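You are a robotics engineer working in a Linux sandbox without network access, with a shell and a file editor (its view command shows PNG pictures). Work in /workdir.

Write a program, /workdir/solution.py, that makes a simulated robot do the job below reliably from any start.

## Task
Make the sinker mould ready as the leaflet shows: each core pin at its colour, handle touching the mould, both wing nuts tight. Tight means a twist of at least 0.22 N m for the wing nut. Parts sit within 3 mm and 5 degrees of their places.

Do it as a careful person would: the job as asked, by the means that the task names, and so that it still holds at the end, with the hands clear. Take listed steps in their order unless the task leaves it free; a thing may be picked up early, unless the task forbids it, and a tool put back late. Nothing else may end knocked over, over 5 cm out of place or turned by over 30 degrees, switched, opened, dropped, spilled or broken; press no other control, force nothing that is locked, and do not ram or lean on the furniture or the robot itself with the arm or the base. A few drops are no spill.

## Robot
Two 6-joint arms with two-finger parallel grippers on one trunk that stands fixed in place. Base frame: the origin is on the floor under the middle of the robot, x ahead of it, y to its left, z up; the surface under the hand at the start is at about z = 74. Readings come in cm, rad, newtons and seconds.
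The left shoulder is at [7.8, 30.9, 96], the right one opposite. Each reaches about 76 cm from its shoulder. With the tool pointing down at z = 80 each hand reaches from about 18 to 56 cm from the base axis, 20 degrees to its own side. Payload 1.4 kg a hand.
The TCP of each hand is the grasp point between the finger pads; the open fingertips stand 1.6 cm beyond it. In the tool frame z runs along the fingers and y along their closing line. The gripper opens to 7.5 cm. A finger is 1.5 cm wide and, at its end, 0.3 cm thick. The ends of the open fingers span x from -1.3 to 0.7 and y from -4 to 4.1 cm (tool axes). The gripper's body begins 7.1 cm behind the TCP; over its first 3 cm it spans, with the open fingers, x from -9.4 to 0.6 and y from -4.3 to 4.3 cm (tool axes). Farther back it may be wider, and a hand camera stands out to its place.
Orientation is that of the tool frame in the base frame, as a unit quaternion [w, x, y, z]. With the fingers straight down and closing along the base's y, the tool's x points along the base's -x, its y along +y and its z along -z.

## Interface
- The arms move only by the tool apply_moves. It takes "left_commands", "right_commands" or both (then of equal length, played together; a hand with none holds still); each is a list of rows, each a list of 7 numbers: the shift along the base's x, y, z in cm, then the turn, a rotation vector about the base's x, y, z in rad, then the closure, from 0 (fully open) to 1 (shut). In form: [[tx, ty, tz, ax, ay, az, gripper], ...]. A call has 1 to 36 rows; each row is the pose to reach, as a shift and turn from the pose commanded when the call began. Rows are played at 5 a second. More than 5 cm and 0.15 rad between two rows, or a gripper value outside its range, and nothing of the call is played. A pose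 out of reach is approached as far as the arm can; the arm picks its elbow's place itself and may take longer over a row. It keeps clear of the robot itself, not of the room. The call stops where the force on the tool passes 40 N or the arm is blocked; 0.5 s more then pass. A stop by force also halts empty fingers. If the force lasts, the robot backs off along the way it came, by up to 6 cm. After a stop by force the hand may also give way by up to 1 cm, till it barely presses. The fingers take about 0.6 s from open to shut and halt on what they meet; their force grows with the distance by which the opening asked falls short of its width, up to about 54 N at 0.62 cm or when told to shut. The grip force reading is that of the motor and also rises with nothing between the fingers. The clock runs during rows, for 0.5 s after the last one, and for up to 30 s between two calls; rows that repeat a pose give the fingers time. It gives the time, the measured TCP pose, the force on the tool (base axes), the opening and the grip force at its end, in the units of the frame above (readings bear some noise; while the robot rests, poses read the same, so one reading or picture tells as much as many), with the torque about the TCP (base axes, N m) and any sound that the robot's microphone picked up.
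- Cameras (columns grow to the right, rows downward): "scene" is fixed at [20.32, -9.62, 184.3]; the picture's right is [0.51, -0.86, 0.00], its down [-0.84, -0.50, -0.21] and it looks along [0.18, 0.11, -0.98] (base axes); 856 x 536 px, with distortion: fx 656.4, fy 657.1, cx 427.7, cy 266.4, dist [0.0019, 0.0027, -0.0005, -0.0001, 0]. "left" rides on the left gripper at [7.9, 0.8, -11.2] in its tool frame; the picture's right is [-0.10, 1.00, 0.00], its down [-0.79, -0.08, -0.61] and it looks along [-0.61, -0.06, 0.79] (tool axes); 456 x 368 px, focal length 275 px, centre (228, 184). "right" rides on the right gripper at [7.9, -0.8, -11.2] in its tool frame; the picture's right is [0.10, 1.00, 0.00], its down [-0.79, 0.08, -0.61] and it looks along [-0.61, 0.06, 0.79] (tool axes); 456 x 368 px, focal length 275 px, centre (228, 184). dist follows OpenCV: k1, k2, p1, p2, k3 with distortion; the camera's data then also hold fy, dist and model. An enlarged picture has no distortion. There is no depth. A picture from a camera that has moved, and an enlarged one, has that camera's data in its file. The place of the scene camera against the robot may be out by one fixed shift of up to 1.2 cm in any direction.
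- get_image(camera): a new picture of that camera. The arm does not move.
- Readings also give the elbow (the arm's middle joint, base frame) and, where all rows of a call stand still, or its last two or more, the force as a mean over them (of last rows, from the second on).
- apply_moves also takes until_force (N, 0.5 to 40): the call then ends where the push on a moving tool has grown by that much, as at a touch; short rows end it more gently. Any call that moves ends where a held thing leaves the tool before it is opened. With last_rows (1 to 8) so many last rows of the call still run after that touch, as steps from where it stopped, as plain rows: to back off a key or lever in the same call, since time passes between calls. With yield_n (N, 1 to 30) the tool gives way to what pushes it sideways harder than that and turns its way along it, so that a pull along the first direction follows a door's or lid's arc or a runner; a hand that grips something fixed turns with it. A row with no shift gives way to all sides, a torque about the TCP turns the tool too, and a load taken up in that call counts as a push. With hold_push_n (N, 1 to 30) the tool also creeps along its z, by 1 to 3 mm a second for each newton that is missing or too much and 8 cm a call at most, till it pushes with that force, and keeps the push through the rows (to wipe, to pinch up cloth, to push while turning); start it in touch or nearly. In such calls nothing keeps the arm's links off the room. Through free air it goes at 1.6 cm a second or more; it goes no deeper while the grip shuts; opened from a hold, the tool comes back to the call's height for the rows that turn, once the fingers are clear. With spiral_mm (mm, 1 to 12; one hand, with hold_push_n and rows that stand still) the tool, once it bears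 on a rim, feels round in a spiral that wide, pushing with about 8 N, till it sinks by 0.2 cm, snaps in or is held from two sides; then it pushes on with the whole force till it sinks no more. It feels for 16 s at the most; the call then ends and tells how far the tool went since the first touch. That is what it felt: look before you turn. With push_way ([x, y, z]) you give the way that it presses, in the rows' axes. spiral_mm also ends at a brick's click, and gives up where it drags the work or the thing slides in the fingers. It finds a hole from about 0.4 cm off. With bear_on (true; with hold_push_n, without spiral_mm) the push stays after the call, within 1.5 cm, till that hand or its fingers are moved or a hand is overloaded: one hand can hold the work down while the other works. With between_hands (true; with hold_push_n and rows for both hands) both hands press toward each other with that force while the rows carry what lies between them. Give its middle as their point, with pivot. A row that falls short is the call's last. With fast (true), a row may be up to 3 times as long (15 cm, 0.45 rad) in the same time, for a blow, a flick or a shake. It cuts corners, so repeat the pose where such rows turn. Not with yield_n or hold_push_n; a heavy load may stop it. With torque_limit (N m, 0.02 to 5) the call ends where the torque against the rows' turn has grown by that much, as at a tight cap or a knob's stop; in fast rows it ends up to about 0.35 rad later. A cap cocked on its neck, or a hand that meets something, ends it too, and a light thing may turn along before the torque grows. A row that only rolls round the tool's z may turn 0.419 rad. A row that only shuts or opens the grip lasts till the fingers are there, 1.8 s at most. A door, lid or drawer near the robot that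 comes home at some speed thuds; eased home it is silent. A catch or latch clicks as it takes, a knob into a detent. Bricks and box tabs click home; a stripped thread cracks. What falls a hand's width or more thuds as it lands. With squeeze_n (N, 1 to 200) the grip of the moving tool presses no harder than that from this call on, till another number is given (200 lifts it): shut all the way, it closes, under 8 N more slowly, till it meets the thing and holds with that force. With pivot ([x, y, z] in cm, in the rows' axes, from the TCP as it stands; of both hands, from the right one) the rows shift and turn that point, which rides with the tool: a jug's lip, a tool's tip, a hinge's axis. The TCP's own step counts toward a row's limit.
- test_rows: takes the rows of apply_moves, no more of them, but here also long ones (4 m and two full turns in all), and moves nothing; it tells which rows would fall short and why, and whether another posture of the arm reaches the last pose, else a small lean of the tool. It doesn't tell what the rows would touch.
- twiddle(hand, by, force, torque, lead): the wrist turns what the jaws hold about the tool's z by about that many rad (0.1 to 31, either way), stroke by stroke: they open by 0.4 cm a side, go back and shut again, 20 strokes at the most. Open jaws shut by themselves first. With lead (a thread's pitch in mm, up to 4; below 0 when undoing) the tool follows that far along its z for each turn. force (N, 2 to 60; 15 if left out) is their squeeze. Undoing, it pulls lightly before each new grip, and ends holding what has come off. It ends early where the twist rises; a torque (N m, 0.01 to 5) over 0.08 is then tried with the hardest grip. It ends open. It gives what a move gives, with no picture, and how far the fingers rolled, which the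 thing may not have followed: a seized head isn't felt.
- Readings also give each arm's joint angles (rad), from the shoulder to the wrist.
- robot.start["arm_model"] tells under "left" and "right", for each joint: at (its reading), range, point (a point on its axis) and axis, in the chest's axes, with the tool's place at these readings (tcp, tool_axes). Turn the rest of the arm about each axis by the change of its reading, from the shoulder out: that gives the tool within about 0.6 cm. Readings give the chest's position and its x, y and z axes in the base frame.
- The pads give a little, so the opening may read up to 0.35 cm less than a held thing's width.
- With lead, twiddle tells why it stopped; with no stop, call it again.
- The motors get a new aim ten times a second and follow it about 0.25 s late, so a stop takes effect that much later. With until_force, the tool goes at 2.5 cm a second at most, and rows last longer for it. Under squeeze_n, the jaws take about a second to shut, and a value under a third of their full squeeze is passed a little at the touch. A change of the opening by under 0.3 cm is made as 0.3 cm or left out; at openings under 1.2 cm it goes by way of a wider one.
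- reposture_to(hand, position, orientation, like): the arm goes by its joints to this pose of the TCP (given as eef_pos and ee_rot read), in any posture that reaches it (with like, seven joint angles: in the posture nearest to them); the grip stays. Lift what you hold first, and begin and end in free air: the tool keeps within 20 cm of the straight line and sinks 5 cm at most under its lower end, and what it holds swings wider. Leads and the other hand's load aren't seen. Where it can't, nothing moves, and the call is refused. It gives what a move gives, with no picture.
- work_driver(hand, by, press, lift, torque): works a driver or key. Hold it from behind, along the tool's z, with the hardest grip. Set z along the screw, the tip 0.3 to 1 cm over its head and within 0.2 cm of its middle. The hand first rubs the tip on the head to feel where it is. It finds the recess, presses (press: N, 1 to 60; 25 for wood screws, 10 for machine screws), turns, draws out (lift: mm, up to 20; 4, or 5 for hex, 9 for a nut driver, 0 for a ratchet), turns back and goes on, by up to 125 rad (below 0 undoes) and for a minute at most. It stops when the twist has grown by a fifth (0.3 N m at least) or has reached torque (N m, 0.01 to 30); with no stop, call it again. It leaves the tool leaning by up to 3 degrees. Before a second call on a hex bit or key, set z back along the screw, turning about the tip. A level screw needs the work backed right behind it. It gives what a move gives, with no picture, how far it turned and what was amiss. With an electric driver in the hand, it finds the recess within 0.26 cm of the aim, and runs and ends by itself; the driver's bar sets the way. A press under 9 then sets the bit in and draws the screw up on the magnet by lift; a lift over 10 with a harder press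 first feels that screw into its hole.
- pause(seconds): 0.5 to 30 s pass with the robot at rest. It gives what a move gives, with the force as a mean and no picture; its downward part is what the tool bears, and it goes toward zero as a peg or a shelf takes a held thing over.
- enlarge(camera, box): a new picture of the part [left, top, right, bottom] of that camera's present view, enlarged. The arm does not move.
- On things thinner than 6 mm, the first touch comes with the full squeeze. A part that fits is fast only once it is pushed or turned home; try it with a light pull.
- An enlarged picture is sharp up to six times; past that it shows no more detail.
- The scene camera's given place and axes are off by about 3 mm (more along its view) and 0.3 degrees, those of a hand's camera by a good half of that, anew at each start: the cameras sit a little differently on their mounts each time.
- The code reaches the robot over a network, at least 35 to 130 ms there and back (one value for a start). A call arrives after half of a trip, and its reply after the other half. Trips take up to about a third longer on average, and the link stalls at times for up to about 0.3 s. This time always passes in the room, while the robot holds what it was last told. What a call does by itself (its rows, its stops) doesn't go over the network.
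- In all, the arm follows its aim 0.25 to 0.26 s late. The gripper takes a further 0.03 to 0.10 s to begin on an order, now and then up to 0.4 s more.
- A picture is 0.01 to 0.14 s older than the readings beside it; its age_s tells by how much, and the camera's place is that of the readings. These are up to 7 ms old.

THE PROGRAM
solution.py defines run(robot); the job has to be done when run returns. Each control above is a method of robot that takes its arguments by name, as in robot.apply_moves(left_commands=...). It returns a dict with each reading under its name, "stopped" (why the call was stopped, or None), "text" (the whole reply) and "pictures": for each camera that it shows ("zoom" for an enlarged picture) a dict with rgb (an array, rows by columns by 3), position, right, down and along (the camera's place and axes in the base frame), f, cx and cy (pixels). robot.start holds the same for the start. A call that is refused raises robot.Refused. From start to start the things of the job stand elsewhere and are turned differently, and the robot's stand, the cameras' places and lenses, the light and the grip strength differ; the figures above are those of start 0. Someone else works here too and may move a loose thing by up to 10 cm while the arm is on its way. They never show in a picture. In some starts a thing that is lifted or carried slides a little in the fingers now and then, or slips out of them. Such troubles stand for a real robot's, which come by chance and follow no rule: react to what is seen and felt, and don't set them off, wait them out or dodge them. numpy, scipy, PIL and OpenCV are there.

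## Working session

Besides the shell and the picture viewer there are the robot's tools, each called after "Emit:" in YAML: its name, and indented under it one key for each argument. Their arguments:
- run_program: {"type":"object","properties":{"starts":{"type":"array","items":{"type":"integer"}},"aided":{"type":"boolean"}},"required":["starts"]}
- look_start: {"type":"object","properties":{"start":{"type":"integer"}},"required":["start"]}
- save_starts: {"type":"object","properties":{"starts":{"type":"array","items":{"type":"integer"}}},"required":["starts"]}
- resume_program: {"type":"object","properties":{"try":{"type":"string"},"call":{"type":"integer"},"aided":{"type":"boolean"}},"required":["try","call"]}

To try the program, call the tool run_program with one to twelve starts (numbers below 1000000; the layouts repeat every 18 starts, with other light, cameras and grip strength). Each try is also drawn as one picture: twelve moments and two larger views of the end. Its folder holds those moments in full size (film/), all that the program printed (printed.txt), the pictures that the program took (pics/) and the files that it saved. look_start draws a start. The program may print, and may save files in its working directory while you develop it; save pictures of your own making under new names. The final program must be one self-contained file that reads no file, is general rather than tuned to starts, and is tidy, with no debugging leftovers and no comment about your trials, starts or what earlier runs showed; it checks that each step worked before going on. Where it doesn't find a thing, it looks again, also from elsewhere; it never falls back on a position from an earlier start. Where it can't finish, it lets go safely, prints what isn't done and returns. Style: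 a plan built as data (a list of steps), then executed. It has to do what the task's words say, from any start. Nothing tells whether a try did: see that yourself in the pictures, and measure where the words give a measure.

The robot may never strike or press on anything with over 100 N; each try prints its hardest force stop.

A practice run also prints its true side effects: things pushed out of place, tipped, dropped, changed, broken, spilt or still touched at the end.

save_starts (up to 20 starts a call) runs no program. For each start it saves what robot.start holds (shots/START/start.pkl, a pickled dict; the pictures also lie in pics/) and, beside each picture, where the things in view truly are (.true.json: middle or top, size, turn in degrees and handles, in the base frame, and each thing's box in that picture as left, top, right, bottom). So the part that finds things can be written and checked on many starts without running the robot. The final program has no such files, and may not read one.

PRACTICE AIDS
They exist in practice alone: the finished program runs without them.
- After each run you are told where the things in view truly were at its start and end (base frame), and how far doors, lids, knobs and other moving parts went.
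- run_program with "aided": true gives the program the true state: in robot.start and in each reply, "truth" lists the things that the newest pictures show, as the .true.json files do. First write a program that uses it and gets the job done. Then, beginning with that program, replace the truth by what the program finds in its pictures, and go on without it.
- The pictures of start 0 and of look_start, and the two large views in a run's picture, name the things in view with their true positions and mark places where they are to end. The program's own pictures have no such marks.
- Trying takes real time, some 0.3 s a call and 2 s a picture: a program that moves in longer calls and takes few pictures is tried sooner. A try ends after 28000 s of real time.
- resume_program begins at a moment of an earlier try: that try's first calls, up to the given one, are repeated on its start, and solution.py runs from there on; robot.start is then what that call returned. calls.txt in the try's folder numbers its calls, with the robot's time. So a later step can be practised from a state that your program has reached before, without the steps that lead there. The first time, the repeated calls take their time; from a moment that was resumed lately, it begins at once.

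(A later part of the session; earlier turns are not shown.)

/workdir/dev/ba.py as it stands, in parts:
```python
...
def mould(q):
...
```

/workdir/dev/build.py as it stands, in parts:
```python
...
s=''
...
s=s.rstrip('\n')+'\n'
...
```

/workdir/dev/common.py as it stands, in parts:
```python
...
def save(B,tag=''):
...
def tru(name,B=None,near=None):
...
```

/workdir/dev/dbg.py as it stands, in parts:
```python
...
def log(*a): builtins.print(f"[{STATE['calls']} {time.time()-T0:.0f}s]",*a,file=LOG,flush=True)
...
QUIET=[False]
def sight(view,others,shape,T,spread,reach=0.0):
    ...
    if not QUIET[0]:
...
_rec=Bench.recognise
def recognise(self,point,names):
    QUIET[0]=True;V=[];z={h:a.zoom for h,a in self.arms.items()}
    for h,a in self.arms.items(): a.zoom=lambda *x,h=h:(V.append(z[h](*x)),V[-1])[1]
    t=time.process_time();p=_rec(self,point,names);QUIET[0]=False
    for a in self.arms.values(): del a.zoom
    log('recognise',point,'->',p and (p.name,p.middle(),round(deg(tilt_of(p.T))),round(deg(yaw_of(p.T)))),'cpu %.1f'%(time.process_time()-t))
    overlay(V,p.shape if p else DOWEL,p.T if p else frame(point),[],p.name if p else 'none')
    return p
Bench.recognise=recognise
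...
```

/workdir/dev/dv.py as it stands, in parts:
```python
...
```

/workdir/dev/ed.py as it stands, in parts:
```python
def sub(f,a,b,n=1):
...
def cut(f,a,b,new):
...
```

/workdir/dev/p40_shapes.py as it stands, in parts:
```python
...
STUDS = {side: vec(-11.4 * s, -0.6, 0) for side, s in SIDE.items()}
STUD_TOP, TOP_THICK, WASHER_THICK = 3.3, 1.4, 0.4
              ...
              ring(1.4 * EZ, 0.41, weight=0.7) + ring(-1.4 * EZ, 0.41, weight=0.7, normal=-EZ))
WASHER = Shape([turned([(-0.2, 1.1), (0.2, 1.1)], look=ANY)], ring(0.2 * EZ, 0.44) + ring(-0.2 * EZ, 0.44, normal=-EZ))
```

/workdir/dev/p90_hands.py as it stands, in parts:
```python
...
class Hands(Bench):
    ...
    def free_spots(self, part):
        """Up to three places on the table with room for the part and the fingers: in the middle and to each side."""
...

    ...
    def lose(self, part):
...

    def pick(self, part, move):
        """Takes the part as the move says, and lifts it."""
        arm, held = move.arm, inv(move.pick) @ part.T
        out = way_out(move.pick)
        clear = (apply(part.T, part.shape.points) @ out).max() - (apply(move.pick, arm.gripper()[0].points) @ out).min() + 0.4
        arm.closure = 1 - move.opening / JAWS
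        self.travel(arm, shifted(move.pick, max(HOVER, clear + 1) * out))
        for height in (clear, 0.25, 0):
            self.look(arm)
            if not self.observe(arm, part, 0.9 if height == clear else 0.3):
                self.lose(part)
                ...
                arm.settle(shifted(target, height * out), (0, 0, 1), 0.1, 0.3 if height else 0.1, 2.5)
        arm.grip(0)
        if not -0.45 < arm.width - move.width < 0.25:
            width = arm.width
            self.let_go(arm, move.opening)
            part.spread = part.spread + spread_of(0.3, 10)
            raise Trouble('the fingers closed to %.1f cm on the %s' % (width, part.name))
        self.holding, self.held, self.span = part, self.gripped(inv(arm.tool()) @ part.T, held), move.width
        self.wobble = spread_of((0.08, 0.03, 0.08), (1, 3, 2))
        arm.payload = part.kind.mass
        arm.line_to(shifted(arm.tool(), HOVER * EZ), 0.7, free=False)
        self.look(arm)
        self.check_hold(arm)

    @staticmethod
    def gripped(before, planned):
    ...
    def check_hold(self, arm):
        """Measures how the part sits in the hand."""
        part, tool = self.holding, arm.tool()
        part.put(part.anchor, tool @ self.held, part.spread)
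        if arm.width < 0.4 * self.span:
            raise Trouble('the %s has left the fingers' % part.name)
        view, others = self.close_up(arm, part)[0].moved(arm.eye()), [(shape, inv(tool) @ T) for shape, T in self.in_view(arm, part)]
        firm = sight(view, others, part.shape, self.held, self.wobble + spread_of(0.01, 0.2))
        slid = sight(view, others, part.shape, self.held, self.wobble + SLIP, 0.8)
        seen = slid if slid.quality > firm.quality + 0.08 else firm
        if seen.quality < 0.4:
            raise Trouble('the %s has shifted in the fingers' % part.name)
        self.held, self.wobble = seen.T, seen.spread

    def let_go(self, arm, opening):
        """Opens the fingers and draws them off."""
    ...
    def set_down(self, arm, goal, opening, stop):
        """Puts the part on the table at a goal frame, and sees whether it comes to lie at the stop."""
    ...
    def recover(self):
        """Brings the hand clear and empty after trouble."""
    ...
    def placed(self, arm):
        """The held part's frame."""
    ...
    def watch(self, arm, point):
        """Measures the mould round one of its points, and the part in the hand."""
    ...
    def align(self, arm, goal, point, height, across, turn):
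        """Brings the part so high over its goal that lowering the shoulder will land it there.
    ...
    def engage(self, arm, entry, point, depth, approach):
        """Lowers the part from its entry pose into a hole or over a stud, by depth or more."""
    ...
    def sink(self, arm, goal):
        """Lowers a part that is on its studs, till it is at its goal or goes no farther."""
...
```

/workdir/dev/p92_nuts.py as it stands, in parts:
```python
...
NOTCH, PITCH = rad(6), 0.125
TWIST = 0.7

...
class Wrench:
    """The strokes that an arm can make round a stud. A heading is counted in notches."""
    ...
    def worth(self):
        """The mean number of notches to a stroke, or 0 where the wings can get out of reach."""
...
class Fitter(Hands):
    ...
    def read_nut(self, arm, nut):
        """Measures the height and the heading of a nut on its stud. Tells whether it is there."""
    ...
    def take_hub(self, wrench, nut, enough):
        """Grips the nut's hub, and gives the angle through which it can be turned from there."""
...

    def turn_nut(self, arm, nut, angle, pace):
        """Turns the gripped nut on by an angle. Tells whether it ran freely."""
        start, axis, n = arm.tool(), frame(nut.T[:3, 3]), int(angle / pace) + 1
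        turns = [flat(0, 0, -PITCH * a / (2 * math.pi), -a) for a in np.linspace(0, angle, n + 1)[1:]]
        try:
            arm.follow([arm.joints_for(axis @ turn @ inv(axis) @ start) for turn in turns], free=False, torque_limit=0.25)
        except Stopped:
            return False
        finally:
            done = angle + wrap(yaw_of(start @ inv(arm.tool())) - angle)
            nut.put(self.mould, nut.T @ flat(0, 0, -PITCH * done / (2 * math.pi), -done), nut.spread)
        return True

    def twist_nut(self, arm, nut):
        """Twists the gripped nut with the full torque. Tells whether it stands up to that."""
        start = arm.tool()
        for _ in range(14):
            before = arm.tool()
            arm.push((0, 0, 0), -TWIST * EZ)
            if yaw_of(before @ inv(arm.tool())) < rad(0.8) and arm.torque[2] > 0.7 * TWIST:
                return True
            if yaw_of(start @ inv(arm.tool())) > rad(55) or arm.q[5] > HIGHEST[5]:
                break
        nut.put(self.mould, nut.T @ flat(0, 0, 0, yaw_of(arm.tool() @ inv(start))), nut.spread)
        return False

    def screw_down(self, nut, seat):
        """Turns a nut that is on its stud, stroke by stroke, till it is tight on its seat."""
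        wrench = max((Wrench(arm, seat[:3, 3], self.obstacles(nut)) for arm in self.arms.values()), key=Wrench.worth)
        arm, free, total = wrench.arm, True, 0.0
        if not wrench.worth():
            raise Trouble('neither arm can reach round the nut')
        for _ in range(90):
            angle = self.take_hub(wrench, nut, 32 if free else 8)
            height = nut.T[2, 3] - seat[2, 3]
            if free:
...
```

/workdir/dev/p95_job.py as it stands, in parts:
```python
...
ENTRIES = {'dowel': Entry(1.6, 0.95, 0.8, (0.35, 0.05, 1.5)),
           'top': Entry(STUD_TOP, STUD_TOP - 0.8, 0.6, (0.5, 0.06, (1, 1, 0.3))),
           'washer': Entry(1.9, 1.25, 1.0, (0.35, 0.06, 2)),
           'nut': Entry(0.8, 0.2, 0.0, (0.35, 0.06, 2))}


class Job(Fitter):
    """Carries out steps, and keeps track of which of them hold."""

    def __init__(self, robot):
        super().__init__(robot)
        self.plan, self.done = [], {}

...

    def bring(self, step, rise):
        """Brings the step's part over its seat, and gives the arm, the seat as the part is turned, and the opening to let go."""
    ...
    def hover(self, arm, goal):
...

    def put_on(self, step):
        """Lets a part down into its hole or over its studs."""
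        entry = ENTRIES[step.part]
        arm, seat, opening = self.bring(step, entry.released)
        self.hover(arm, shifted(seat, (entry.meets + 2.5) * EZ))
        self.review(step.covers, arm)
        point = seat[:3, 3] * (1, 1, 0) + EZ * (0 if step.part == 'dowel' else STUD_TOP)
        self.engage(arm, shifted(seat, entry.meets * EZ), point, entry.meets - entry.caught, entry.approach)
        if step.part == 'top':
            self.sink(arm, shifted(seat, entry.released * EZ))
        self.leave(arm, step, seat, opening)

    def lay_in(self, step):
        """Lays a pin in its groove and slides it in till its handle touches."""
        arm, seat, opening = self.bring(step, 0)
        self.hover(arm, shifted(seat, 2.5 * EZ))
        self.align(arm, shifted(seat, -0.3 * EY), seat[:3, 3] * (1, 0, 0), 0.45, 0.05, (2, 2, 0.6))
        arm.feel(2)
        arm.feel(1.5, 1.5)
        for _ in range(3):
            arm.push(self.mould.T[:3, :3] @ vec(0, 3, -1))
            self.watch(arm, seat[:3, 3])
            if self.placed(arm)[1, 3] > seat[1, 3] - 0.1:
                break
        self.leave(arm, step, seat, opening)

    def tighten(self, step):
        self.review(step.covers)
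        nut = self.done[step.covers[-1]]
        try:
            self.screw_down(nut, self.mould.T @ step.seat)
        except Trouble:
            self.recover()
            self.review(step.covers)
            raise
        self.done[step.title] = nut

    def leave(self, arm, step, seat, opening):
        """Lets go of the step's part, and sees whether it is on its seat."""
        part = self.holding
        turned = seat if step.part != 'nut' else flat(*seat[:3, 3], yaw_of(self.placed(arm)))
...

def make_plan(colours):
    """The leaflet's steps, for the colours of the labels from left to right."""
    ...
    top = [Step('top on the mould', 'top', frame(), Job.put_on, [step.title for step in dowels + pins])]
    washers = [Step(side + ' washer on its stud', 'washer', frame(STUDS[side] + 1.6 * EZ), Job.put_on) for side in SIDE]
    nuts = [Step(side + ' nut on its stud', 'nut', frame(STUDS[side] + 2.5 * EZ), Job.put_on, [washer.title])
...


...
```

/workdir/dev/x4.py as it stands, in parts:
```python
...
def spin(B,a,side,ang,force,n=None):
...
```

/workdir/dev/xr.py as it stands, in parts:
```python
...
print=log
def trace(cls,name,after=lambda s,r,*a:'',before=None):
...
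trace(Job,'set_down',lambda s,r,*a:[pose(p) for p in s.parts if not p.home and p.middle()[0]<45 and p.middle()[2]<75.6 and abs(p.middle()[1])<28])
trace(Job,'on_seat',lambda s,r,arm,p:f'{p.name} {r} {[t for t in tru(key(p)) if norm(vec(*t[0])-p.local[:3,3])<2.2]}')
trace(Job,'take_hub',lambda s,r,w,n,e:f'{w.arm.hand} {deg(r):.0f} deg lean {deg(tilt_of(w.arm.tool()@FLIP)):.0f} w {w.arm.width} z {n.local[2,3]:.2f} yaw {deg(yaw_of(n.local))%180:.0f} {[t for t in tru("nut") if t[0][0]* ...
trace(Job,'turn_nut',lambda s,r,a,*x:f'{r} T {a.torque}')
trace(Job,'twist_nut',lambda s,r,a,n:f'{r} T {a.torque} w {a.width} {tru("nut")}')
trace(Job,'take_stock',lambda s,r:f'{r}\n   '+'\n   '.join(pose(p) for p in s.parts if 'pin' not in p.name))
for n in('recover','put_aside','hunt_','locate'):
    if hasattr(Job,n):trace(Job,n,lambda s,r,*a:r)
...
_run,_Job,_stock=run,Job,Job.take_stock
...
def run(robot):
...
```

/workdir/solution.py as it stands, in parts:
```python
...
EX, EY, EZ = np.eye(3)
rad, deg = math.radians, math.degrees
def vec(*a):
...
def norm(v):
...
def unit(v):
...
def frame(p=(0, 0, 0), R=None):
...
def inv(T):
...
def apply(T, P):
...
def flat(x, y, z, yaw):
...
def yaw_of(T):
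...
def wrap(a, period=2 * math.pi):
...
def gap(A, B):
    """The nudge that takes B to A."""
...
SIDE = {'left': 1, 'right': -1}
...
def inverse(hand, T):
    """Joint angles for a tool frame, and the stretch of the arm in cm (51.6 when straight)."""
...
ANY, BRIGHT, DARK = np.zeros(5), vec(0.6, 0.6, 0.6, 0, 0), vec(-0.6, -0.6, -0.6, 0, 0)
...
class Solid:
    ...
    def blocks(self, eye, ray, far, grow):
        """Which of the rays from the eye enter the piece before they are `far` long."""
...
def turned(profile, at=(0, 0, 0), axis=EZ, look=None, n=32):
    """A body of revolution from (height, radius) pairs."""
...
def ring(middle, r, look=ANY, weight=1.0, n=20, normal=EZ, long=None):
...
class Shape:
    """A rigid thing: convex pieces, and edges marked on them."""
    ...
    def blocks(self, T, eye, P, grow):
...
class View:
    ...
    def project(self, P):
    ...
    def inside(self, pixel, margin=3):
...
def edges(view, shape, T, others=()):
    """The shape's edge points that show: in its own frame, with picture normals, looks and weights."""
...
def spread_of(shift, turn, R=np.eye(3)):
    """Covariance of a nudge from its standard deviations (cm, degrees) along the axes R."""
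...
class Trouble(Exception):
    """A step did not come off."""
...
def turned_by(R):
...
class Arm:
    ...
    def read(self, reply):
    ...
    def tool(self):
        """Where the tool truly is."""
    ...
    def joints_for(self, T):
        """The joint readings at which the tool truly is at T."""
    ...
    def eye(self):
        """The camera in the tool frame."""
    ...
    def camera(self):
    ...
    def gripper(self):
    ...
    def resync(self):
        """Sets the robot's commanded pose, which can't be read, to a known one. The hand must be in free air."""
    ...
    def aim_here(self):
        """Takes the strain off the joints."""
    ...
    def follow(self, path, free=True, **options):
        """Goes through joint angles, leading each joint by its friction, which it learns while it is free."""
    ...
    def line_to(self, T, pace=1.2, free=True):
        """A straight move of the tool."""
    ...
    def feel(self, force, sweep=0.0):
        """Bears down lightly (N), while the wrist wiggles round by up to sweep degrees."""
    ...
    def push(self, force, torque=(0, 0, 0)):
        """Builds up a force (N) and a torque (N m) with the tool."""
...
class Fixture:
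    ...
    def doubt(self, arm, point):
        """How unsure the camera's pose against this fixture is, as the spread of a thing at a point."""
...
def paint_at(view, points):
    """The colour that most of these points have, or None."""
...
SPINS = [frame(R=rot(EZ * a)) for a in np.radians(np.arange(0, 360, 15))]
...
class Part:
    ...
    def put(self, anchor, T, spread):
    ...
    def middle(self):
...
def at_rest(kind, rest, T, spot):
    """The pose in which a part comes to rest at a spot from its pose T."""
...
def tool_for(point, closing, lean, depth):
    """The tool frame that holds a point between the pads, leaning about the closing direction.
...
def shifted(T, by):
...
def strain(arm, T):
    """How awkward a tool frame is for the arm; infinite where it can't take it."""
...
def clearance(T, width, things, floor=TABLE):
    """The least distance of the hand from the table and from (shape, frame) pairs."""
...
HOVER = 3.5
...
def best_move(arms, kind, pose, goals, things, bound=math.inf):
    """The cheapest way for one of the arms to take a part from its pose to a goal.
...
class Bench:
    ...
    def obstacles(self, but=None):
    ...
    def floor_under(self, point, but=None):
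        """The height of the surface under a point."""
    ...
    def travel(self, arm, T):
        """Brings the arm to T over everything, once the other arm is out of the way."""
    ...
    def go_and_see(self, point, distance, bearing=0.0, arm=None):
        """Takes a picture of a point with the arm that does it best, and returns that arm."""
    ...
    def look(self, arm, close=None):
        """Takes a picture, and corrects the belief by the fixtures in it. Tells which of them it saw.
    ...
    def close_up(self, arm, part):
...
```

View /tmp/m.png

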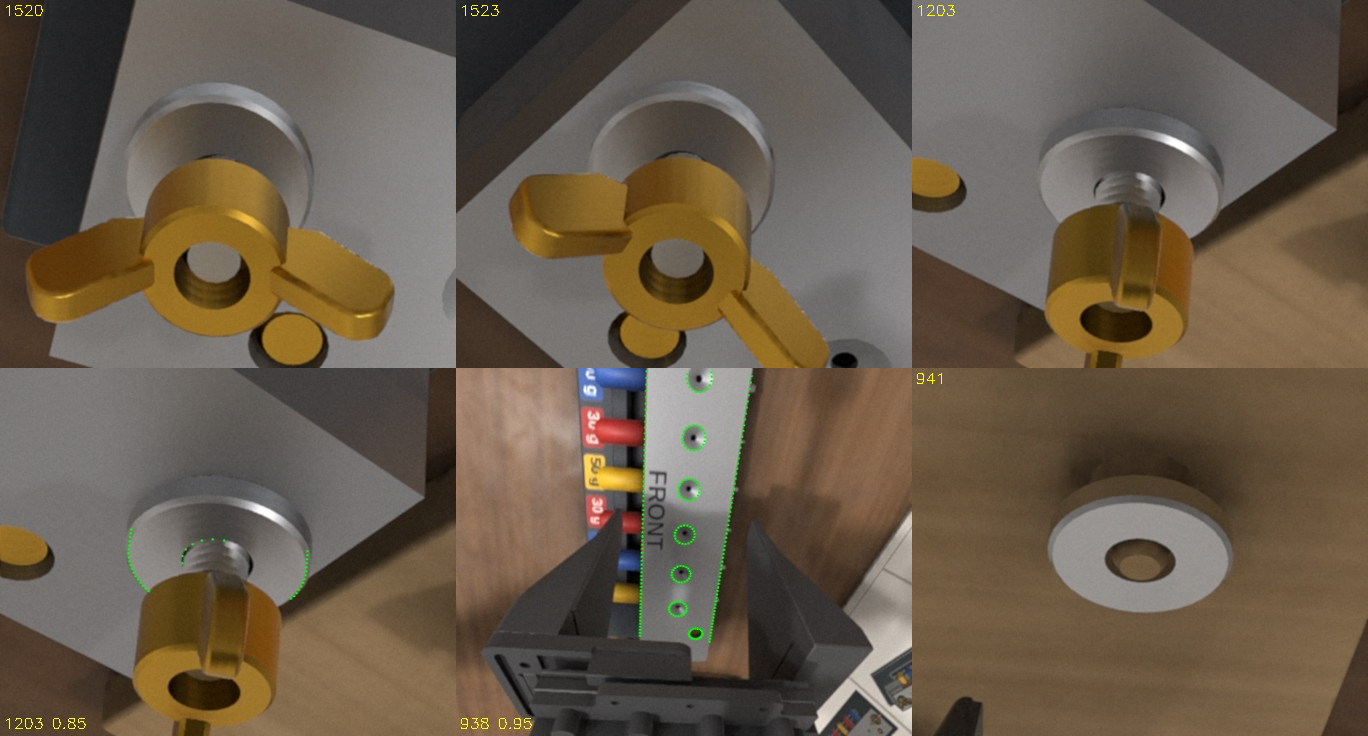

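```bash
cd /workdir/dev
python - <<'E'
from ed import *
cut('p40_shapes.py',"WASHER = Shape",None,"""WASHER = Shape([turned([(-0.2, 1.04), (-0.14, 1.1), (0.14, 1.1), (0.2, 1.04)], look=ANY)],
               [row for s in (-1, 1) for r, n in ((0.44, 20), (1.04, 48)) for row in ring(0.2 * s * EZ, r, weight=20 / n, n=n, normal=s * EZ)])
""")
# grasp / pick split
sub('p90_hands.py','''    def pick(self, part, move):
        """Takes the part as the move says, and lifts it."""
''','''    def grasp(self, part, move):
        """Shuts the fingers on the part as the move says."""
''')
sub('p90_hands.py','''        self.wobble = spread_of((0.08, 0.03, 0.08), (1, 3, 2))
        arm.payload = part.kind.mass
''','''        self.wobble = spread_of((0.08, 0.03, 0.08), (1, 3, 2))

    def pick(self, part, move):
        arm = move.arm
        self.grasp(part, move)
        arm.payload = part.kind.mass
''')
sub('p90_hands.py','''        self.held, self.wobble = seen.T, seen.spread
''','''        sightline = unit(apply(self.held, part.shape.solids[0].middle) - arm.eye()[:3, 3])
        if seen is firm and part.shape.radius < 3:  # The size of a small part tells its distance worse than the grasp did.
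            seen = seen._replace(T=shifted(seen.T, sightline * (sightline @ gap(self.held, seen.T)[:3])))
        self.held, self.wobble = seen.T, seen.spread
''')
open('p90_hands.py','a').write('''
    def press(self, point, force):
        """Presses down on a point with the shut fingertips."""
        at = apply(self.mould.T, point)
        options = [(arm, tool_for(at, spin[:3, 1], rad(lean), 0)) for arm in self.arms.values() for spin in SPINS for lean in range(0, 47, 9)]
        cost, arm, T = min(((strain(arm, T) + (arm is not self.active) + abs(inverse(arm.hand, T)[0][5]), arm, T) for arm, T in options
                            if clearance(shifted(T, 0.6 * EZ), 0, self.obstacles()) > 0.3), key=lambda option: option[0])
        if cost == math.inf:
            raise Trouble('neither arm can press there')
        arm.closure, before = 1.0, at
        self.travel(arm, shifted(T, 2.5 * EZ))
        self.look(arm)
        arm.line_to(shifted(T, apply(self.mould.T, point) - at + 0.5 * EZ), 0.5)
        arm.feel(force / 3)
        arm.feel(force)
        arm.aim_here()
        arm.line_to(shifted(arm.tool(), HOVER * EZ), 0.8, free=False)
        arm.resync()
        return arm
'''.replace("arm.closure, before = 1.0, at","arm.closure = 1.0"))
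# nuts
sub('p92_nuts.py',"TWIST = 0.7","TWIST = 0.45")
cut('p92_nuts.py',"    def turn_nut",None,'''    def turn_nut(self, arm, nut, angle, pace):
        """Turns the gripped nut on by an angle. Tells whether the twist rose to its limit before that."""
        start, axis, n = arm.tool(), frame(nut.T[:3, 3]), int(angle / pace) + 1
        turns = [flat(0, 0, -PITCH * a / (2 * math.pi), -a) for a in np.linspace(0, angle, n + 1)[1:]]
        try:
            arm.follow([arm.joints_for(axis @ turn @ inv(axis) @ start) for turn in turns], free=False, torque_limit=TWIST)
            limited = False
        except Stopped as stop:
            if 'torque' not in str(stop):
                raise
            limited = True
        done = max(0.0, angle + wrap(yaw_of(start @ inv(arm.tool())) - angle) - limited * rad(25))
        nut.put(self.mould, nut.T @ flat(0, 0, -PITCH * done / (2 * math.pi), -done), nut.spread)
        return limited

    def screw_down(self, nut, seat):
        """Turns a nut that is on its stud, stroke by stroke, till it is on its seat and twice stands up to the full twist."""
        wrench = max((Wrench(arm, seat[:3, 3], self.obstacles(nut)) for arm in self.arms.values()), key=Wrench.worth)
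        if not wrench.worth():
            raise Trouble('neither arm can reach round the nut')
        arm, limited, total = wrench.arm, 0, 0.0
        while total < 2 * math.pi * 1.5 / PITCH:
            angle = self.take_hub(wrench, nut, 12 if limited else 32)
            height, wings = nut.T[2, 3] - seat[2, 3], yaw_of(nut.T)
            limited = limited + 1 if self.turn_nut(arm, nut, angle, 0.14 if height > 0.1 else 0.07) else 0
            self.let_go(arm, 4.4)
            total += max(angle, 1.0)
            if limited > 1:
                self.look(arm, (nut.middle(), 9))
                if self.read_nut(arm, nut) and abs(wrap(wings - yaw_of(nut.T), math.pi)) < rad(12):
                    if height > 0.25:
                        raise Trouble('the nut is stuck above its seat')
                    return
        raise Trouble('the nut does not get tight')
''')
cut('p95_job.py',"    def put_on","def make_plan",'''    def put_on(self, step):
        """Lets a part down into its hole or over its studs."""
        entry = ENTRIES[step.part]
        arm, seat, opening = self.bring(step, entry.released)
        self.hover(arm, shifted(seat, (entry.meets + 2.5) * EZ))
        point = seat[:3, 3] * (1, 1, 0) + EZ * (0 if step.part == 'dowel' else STUD_TOP)
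        self.engage(arm, shifted(seat, entry.meets * EZ), point, entry.meets - entry.caught, entry.approach)
        if step.part == 'top':
            self.sink(arm, shifted(seat, entry.released * EZ))
        if step.part == 'nut':
            seat = flat(*seat[:3, 3], yaw_of(self.placed(arm)))
        self.leave(arm, step, seat, opening)
        if step.part == 'top':
            self.press(OVER_DOWELS, 8)

    def lay_in(self, step):
        """Lays a pin in its groove and slides it in."""
        arm, seat, opening = self.bring(step, 0)
        self.hover(arm, shifted(seat, 2.5 * EZ))
        self.align(arm, shifted(seat, -0.3 * EY), seat[:3, 3] * (1, 0, 0), 0.45, 0.05, (2, 2, 0.6))
        arm.feel(2)
        arm.feel(1.5, 1.5)
        self.slide_in(arm, seat)
        self.leave(arm, step, seat, opening)

    def slide_in(self, arm, seat):
        """Pushes the pin in the hand along its groove till its handle touches the mould."""
        for force in (3, 4, 6):
            arm.push(self.mould.T[:3, :3] @ vec(0, force, -1))
            self.watch(arm, seat[:3, 3])
            if self.placed(arm)[1, 3] > seat[1, 3] - 0.1:
                return

    def tighten(self, step):
        nut = self.done[step.covers[-1]]
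        self.screw_down(nut, self.mould.T @ step.seat)
        self.done[step.title] = nut

    def leave(self, arm, step, seat, opening):
        """Lets go of the step's part on its seat."""
        part = self.holding
        self.let_go(arm, opening)
        part.put(self.mould, self.mould.T @ seat, spread_of(0.03, 0.5))
        part.home, self.done[step.title] = True, part

    # Checks and repairs.

    def miss(self, arm, part):
        """How far a part is off its seat, as a nudge in the mould's axes, seen from where the arm last looked.

        It is GONE if the part does not show where it should, and None if too little of that place shows."""
        view, others = self.close_up(arm, part)
        if part.name == 'dowel' and any(other.name == 'top' for other in self.done.values()):
            end = apply(part.T, [0.25 * spin[:3, 0] + 1.4 * EZ * np.sign(part.T[2, 2]) for spin in SPINS])
            if not view.inside(view.project(end)).all() or arm.gripper()[0].blocks(arm.tool(), view.camera[:3, 3], end, 0.2).any():
                return None
            return np.zeros(6) if paint_at(view, end) == 'yellow' else GONE
        if len(edges(view, part.shape, part.T, others)) < {'top': 350, 'washer': 20}.get(part.name, 45):
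            return None
        if part.name == 'nut':
            return np.zeros(6) if self.read_nut(arm, part) and part.local[2, 3] < STUD_TOP - 0.5 else GONE
        leeway = spread_of((0.04, 0.4, 0.08) if part.kind.name == 'pin' else (0.04, 0.04, 0.4), 4, self.mould.T)
        seen = sight(view, others, part.shape, part.T, leeway + self.mould.doubt(arm, part.middle()), 0.6)
        return turned_by(self.mould.T).T @ gap(seen.T, part.T) if seen.quality > 0.6 else GONE

    def inspect(self, part):
        """The part's miss, looked at again from other sides while it seems to be off its seat."""
        misses = []
        for bearing in (None, 0, 30, -30):
            if bearing is not None:
                self.go_and_see(part.middle(), 30 if part.name == 'top' else 20, bearing)
            miss = self.miss(self.active, part) if self.active else None
            if miss is not None:
                if seated(part, miss):
                    return miss
                misses.append(miss)
        return min(misses, key=norm, default=np.zeros(6))

    def mend(self, part, miss):
        """Pushes a pin or the top home if it is just short of its seat. Tells whether it was."""
        if part.name == 'top' and norm(miss[:2]) < 0.4 and miss[2] < 1.4:
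            self.look(self.press(OVER_DOWELS + np.clip(-300 * miss[4], -6, 6) * EX, 14))
            return True
        if part.kind.name != 'pin' or max(abs(miss[0]), abs(miss[2])) > 0.2 or abs(miss[1]) > 1.5:
            return False
        seat, pose = part.local, shifted(part.T, self.mould.T[:3, 1] * miss[1])
        move = best_move(list(self.arms.values()), part.kind, pose, lambda held: [(pose, 0)], self.obstacles(part))
        if move:
            part.put(self.mould, pose, spread_of((0.04, 0.15, 0.04), 1, self.mould.T))
            try:
                self.grasp(part, move)
                self.slide_in(move.arm, seat)
                self.let_go(move.arm, move.release)
            except Trouble:
                self.recover()
            part.put(self.mould, self.mould.T @ seat, spread_of(0.03, 0.5))
            self.look(move.arm)
        return move is not None

    def review(self, titles):
        """Makes sure that the parts of these steps are on their seats."""
        if self.active and titles:
            self.look(self.active)
        for title in titles:
            part = self.done[title]
            miss = self.inspect(part)
            for _ in range(2):
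                if not seated(part, miss) and self.mend(part, miss):
                    miss = self.inspect(part)
            if not seated(part, miss / 2):
                self.done = {title: other for title, other in self.done.items() if other is not part}
                self.lose(part)
                self.recognise(vec(*self.last_seen[:2], self.floor_under(self.last_seen)), [part.name])
                raise Trouble('not as it should be: ' + title)

    def uncover(self, step):
        """Takes off what has been put over a step's seat."""
        for later in reversed(self.plan):
            if later.title in self.done and step.title in later.covers:
                part = self.done[later.title]
                if part.name == 'nut' and part.local[2, 3] < 2.3:
                    raise Trouble('the nut over it is screwed on')
                self.uncover(later)
                spot, kind = self.free_spots(part)[0], part.kind
                goals = functools.partial(set_downs, kind, kind.rests[0], spot, part.T)
                move = best_move(list(self.arms.values()), kind, part.T, goals, self.obstacles(part))
                if move is None:
                    raise Trouble('the %s over it cannot be taken off' % part.name)
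                part.home = False
                del self.done[later.title]
                self.pick(part, move)
                self.set_down(move.arm, move.goal, move.release, at_rest(kind, kind.rests[0], move.goal, spot))

    # The run.

    def carry_out(self, plan):
        """Does the first step that does not hold, till all do or one keeps failing."""
        self.plan, troubles = plan, Counter()
        while True:
            step = next((step for step in plan if step.title not in self.done), None)
            try:
                if step is None:
                    return self.review([step.title for step in plan if step.part != 'dowel'])
                self.uncover(step)
                self.review(step.covers)
                step.method(self, step)
                self.review([step.title, *step.covers])
            except Trouble as trouble:
                title = step.title if step else 'last look'
                print('%s: %s' % (title, trouble))
                troubles[title] += 1
                self.recover()
                if troubles[title] > 5:
                    return


def seated(part, miss):
    if part.kind.name == 'pin':
        return miss[1] > -0.1 and norm(miss[:3]) < 0.2 and norm(miss[[3, 5]]) < rad(2.5)
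    return norm(miss[:3]) < (0.14 if part.name == 'top' else 0.2) and norm(miss[3:5]) < rad(2 if part.name == 'top' else 4)


''')
sub('p95_job.py',"class Job(Fitter)","""OVER_DOWELS = vec(0, 1.9, TOP_THICK)
GONE = np.full(6, 99.0)


class Job(Fitter)""")
sub('p95_job.py',"(0.35, 0.06, 2))}\n\n\n","(0.35, 0.06, 2))}\n")
sub('p95_job.py',"frame(STUDS[side] + 1.6 * EZ), Job.put_on) for side in SIDE]","frame(STUDS[side] + 1.6 * EZ), Job.put_on, [top[0].title])\n               for side in SIDE]")
# dev wrapper
sub('xr.py',"""trace(Job,'on_seat',lambda s,r,arm,p:f'{p.name} {r} {""","""trace(Job,'press',lambda s,r,*a:tru('top'))
trace(Job,'miss',lambda s,r,arm,p:f'{p.name} {None if r is None else "GONE" if r is GONE else (r[:3],np.degrees(r[3:]).round(1))} {""".replace('(r[:3],np.degrees(r[3:]).round(1))','str(r[:3])+str(np.degrees(r[3:]).round(1))'))
cut('xr.py',"trace(Job,'twist_nut'","trace(Job,'take_stock'","")
sub('xr.py',"lambda s,r,a,*x:f'{r} T {a.torque}'","lambda s,r,a,*x:f'{r} T {a.torque} {tru(\"nut\") if r else \"\"}'")
sub('xr.py',"'put_aside','hunt_'","'put_aside','mend'")
sub('dbg.py',"    t=time.process_time();p=_rec(self,point,names);QUIET[0]=False\n    for a in self.arms.values(): del a.zoom","    t=time.process_time()\n    try:p=_rec(self,point,names)\n    finally:\n        QUIET[0]=False\n        for a in self.arms.values(): del a.zoom")
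E
cat > xs.py <<'E'
_co=_Job.carry_out
def carry_out(s,plan):
    global TWIST
    _co(s,plan);save(s,'end');nut=s.done['left nut tight'];W=max((Wrench(a,nut.T[:3,3],s.obstacles(nut)) for a in s.arms.values()),key=Wrench.worth)
    for TWIST in(.7,.9,1.1,1.4,1.8):
        log('TWIST',TWIST);ang=s.take_hub(W,nut,20);s.turn_nut(W.arm,nut,ang,.05);s.let_go(W.arm,4.4)
_Job.carry_out=carry_out
E
python build.py xr.py xs.py; python -c "import ast;ast.parse(open('/workdir/solution.py').read())"
```

```text
(no output)
```

Emit:
run_program:
  starts: [0,1]
  aided: true

```text
start 0: the program ran to its end; ended at 1644 s after 1487 calls; force stops 0; side effects: none; picture: runs/026_start0/film.png
truly, at the start (base frame, cm): sinker mould middle [46.7, -4.0, 77.1], turned -92.0 degrees; blue core pin middle [48.0, 27.7, 76.8], turned -90.0 degrees; red core pin middle [48.0, 31.3, 76.8], turned -90.0 degrees; yellow core pin middle [48.0, 34.9, 76.8], turned -90.0 degrees; red core pin middle [47.9, 16.9, 76.8], turned -90.0 degrees; blue core pin middle [48.0, 24.1, 76.8], turned -90.0 degrees; yellow core pin middle [47.9, 20.5, 76.8], turned -90.0 degrees; brass dowel middle [56.5, 29.9, 76.6], turned 90.0 degrees; brass dowel middle [41.0, 37.7, 76.6], turned 139.0 degrees; mould top middle [52.0, -36.5, 76.9], turned -98.0 degrees; thick washer middle [44.4, -25.3, 76.1], turned 82.0 degrees; thick washer middle [43.7, -30.3, 76.1], turned 82.0 degrees; wing nut middle [37.1, -37.2, 74.8], turned 77.0 degrees; wing nut middle [43.2, -47.1, 76.2], turned 52.0 degrees; clamp board middle [47.5, -35.9, 75.2], turned -98.0 degrees; pin board middle [49.3, 25.9, 75.5], turned -90.0 degrees
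truly, at the end (base frame, cm): sinker mould middle [46.7, -3.9, 77.1], turned -92.0 degrees; blue core pin middle [48.0, 27.7, 76.8], turned -90.0 degrees; red core pin middle [48.0, 31.3, 76.8], turned -90.0 degrees; yellow core pin middle [48.0, 34.9, 76.8], turned -90.0 degrees; red core pin middle [47.9, 16.9, 76.8], turned -90.0 degrees; blue core pin middle [48.0, 24.1, 76.8], turned -90.0 degrees; yellow core pin middle [47.9, 20.5, 76.8], turned -90.0 degrees; brass dowel middle [30.8, 18.5, 75.4], turned 133.0 degrees; brass dowel middle [41.0, 37.7, 76.6], turned 139.0 degrees; mould top middle [52.0, -36.5, 76.9], turned -98.0 degrees; thick washer middle [44.4, -25.3, 76.1], turned 82.0 degrees; thick washer middle [43.7, -30.3, 76.1], turned 82.0 degrees; wing nut middle [37.1, -37.2, 74.8], turned 77.0 degrees; wing nut middle [43.2, -47.1, 76.2], turned 52.0 degrees; pin board middle [49.3, 25.9, 75.5], turned -90.0 degrees; clamp board middle [47.5, -35.9, 75.2], turned -98.0 degrees
Traceback (most recent call last):
  File "solution.py", line 2199, in run
    try:_run(robot)
        ~~~~^^^^^^^
  File "solution.py", line 2145, in run
    job.carry_out(plan)
    ~~~~~~~~~~~~~^^^^^^
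  File "solution.py", line 2208, in carry_out
    _co(s,plan);save(s,'end');nut=s.done['left nut tight'];W=max((Wrench(a,nut.T[:3,3],s.obstacles(nut)) for a in s.arms.values()),key=Wrench.worth)
                                  ~~~~~~^^^^^^^^^^^^^^^^^^
KeyError: 'left nut tight'

calls 1487 real 960 s cpu 85

start 1: the program ran to its end; ended at 1696 s after 1382 calls; force stops 0; side effects: mould nut1 is still touched; picture: runs/026_start1/film.png
truly, at the start (base frame, cm): sinker mould middle [48.6, 6.0, 77.1], turned -89.0 degrees; blue core pin middle [50.8, 36.5, 76.8], turned -84.0 degrees; red core pin middle [50.4, 40.1, 76.8], turned -84.0 degrees; yellow core pin middle [50.1, 43.7, 76.8], turned -84.0 degrees; red core pin middle [51.9, 25.8, 76.8], turned -84.0 degrees; blue core pin middle [51.2, 32.9, 76.8], turned -84.0 degrees; yellow core pin middle [51.5, 29.4, 76.8], turned -84.0 degrees; brass dowel middle [59.0, 39.6, 76.6], turned 96.0 degrees; brass dowel middle [45.7, 52.2, 75.4], turned 143.0 degrees; mould top middle [58.4, -25.6, 76.9], turned -95.0 degrees; thick washer middle [50.3, -14.9, 76.1], turned 85.0 degrees; thick washer middle [49.8, -19.8, 76.1], turned 85.0 degrees; wing nut middle [36.2, -24.3, 75.0], turned -13.0 degrees; wing nut middle [46.3, -40.6, 74.8], turned -8.0 degrees; pin board middle [52.3, 34.9, 75.5], turned -84.0 degrees; clamp board middle [53.9, -25.2, 75.2], turned -95.0 degrees
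truly, at the end (base frame, cm): sinker mould middle [48.6, 6.0, 77.1], turned -89.0 degrees; blue core pin middle [49.2, 13.5, 77.0], turned -89.0 degrees; red core pin middle [49.4, 4.5, 77.0], turned -89.0 degrees; yellow core pin middle [49.3, 7.5, 77.0], turned -89.0 degrees; red core pin middle [49.3, 10.5, 77.0], turned -89.0 degrees; blue core pin middle [49.5, 1.5, 77.0], turned -89.0 degrees; yellow core pin middle [49.5, -1.5, 77.0], turned -89.0 degrees; brass dowel middle [52.4, -3.7, 76.8], turned 35.0 degrees; brass dowel middle [52.0, 15.9, 76.8], turned 148.0 degrees; mould top middle [50.6, 6.0, 77.7], turned -89.0 degrees; thick washer middle [50.3, -5.4, 78.6], turned 103.0 degrees; thick washer middle [49.8, 17.4, 78.6], turned 121.0 degrees; wing nut middle [49.8, 17.5, 80.5], turned 17.0 degrees; wing nut middle [50.3, -5.3, 80.5], turned -60.0 degrees; pin board middle [52.3, 34.9, 75.5], turned -84.0 degrees; leaflet middle [78.0, 2.2, 87.3], turned -91.0 degrees
reply = self.read(self.robot.apply_moves(**{self.hand + '_commands': rows}, fast=not options, **options))
                      ~~~~~~~~~~~~~~~~~~~~~~^^^^^^^^^^^^^^^^^^^^^^^^^^^^^^^^^^^^^^^^^^^^^^^^^^^^^^^^^^^^^^^^
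  File "<string>", line 10, in g
           ~~~~~~~~~~~~^^
Refused: row 1 steps farther than a row can; nothing moved

calls 1381 real 938 s cpu 93
```

```bash
cd /workdir; ls; ls runs | tail -8; cat dev/L; cat dev/pc.py; wc -l dev/p*.py
```

```text
dev
pics
runs
shots
solution.py
start0
020_start14
021_start14
022_start14
023_start14
024_start14
025_start14
026_start0
026_start1
#!/bin/bash
# L run-number [from-call] [to-call] [filter]: condensed log
f=$(ls -d /workdir/runs/$1_*)/log.txt
awk -v a=${2:-0} -v b=${3:-99999} '{if(match($0,/^\[[0-9]+/))n=substr($0,2,RLENGTH-1)+0; if(n>=a&&n<=b)print}' $f | grep -v -E "${4:-  (fix|sight)|> pick}" | cut -c1-${W:-190}
"pc.py run cols call... : montage of the pictures taken at (or just before) these calls"
import glob,cv2,sys,os
from dv import grid
d=glob.glob(f'/workdir/runs/{sys.argv[1]}_*')[0];calls=open(d+'/calls.txt').read().split('\n')
P=sorted((f for f in glob.glob(d+'/pics/*.png') if '/000_' not in f),key=lambda f:int(os.path.basename(f).split('_')[0]))
idx=[i+1 for i,l in enumerate(calls) if 'get_image' in l or 'enlarge' in l][-len(P):];ims=[]
for c in sys.argv[3:]:
    if c[0]=='o':im=cv2.imread(sorted(f for f in glob.glob(d+'/ov/*.jpg') if int(os.path.basename(f)[:4])<=int(c[1:]))[-1])[:,-456:].copy()
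    else:
        k=max(i for i,x in enumerate(idx) if x<=int(c));im=cv2.imread(P[k]);cv2.putText(im,str(idx[k]),(3,15),0,.5,(0,255,255),1)
    ims.append(im)
grid(ims,int(sys.argv[2]))
    16 dev/p00_head.py
    84 dev/p10_geom.py
    57 dev/p20_arm.py
   257 dev/p30_vision.py
   138 dev/p40_shapes.py
   272 dev/p50_cell.py
   166 dev/p60_find.py
   256 dev/p70_parts.py
   312 dev/p80_work.py
   247 dev/p90_hands.py
   109 dev/p92_nuts.py
   219 dev/p95_job.py
    12 dev/pc.py
     9 dev/pl.py
    47 dev/pm.py
  2201 total
```

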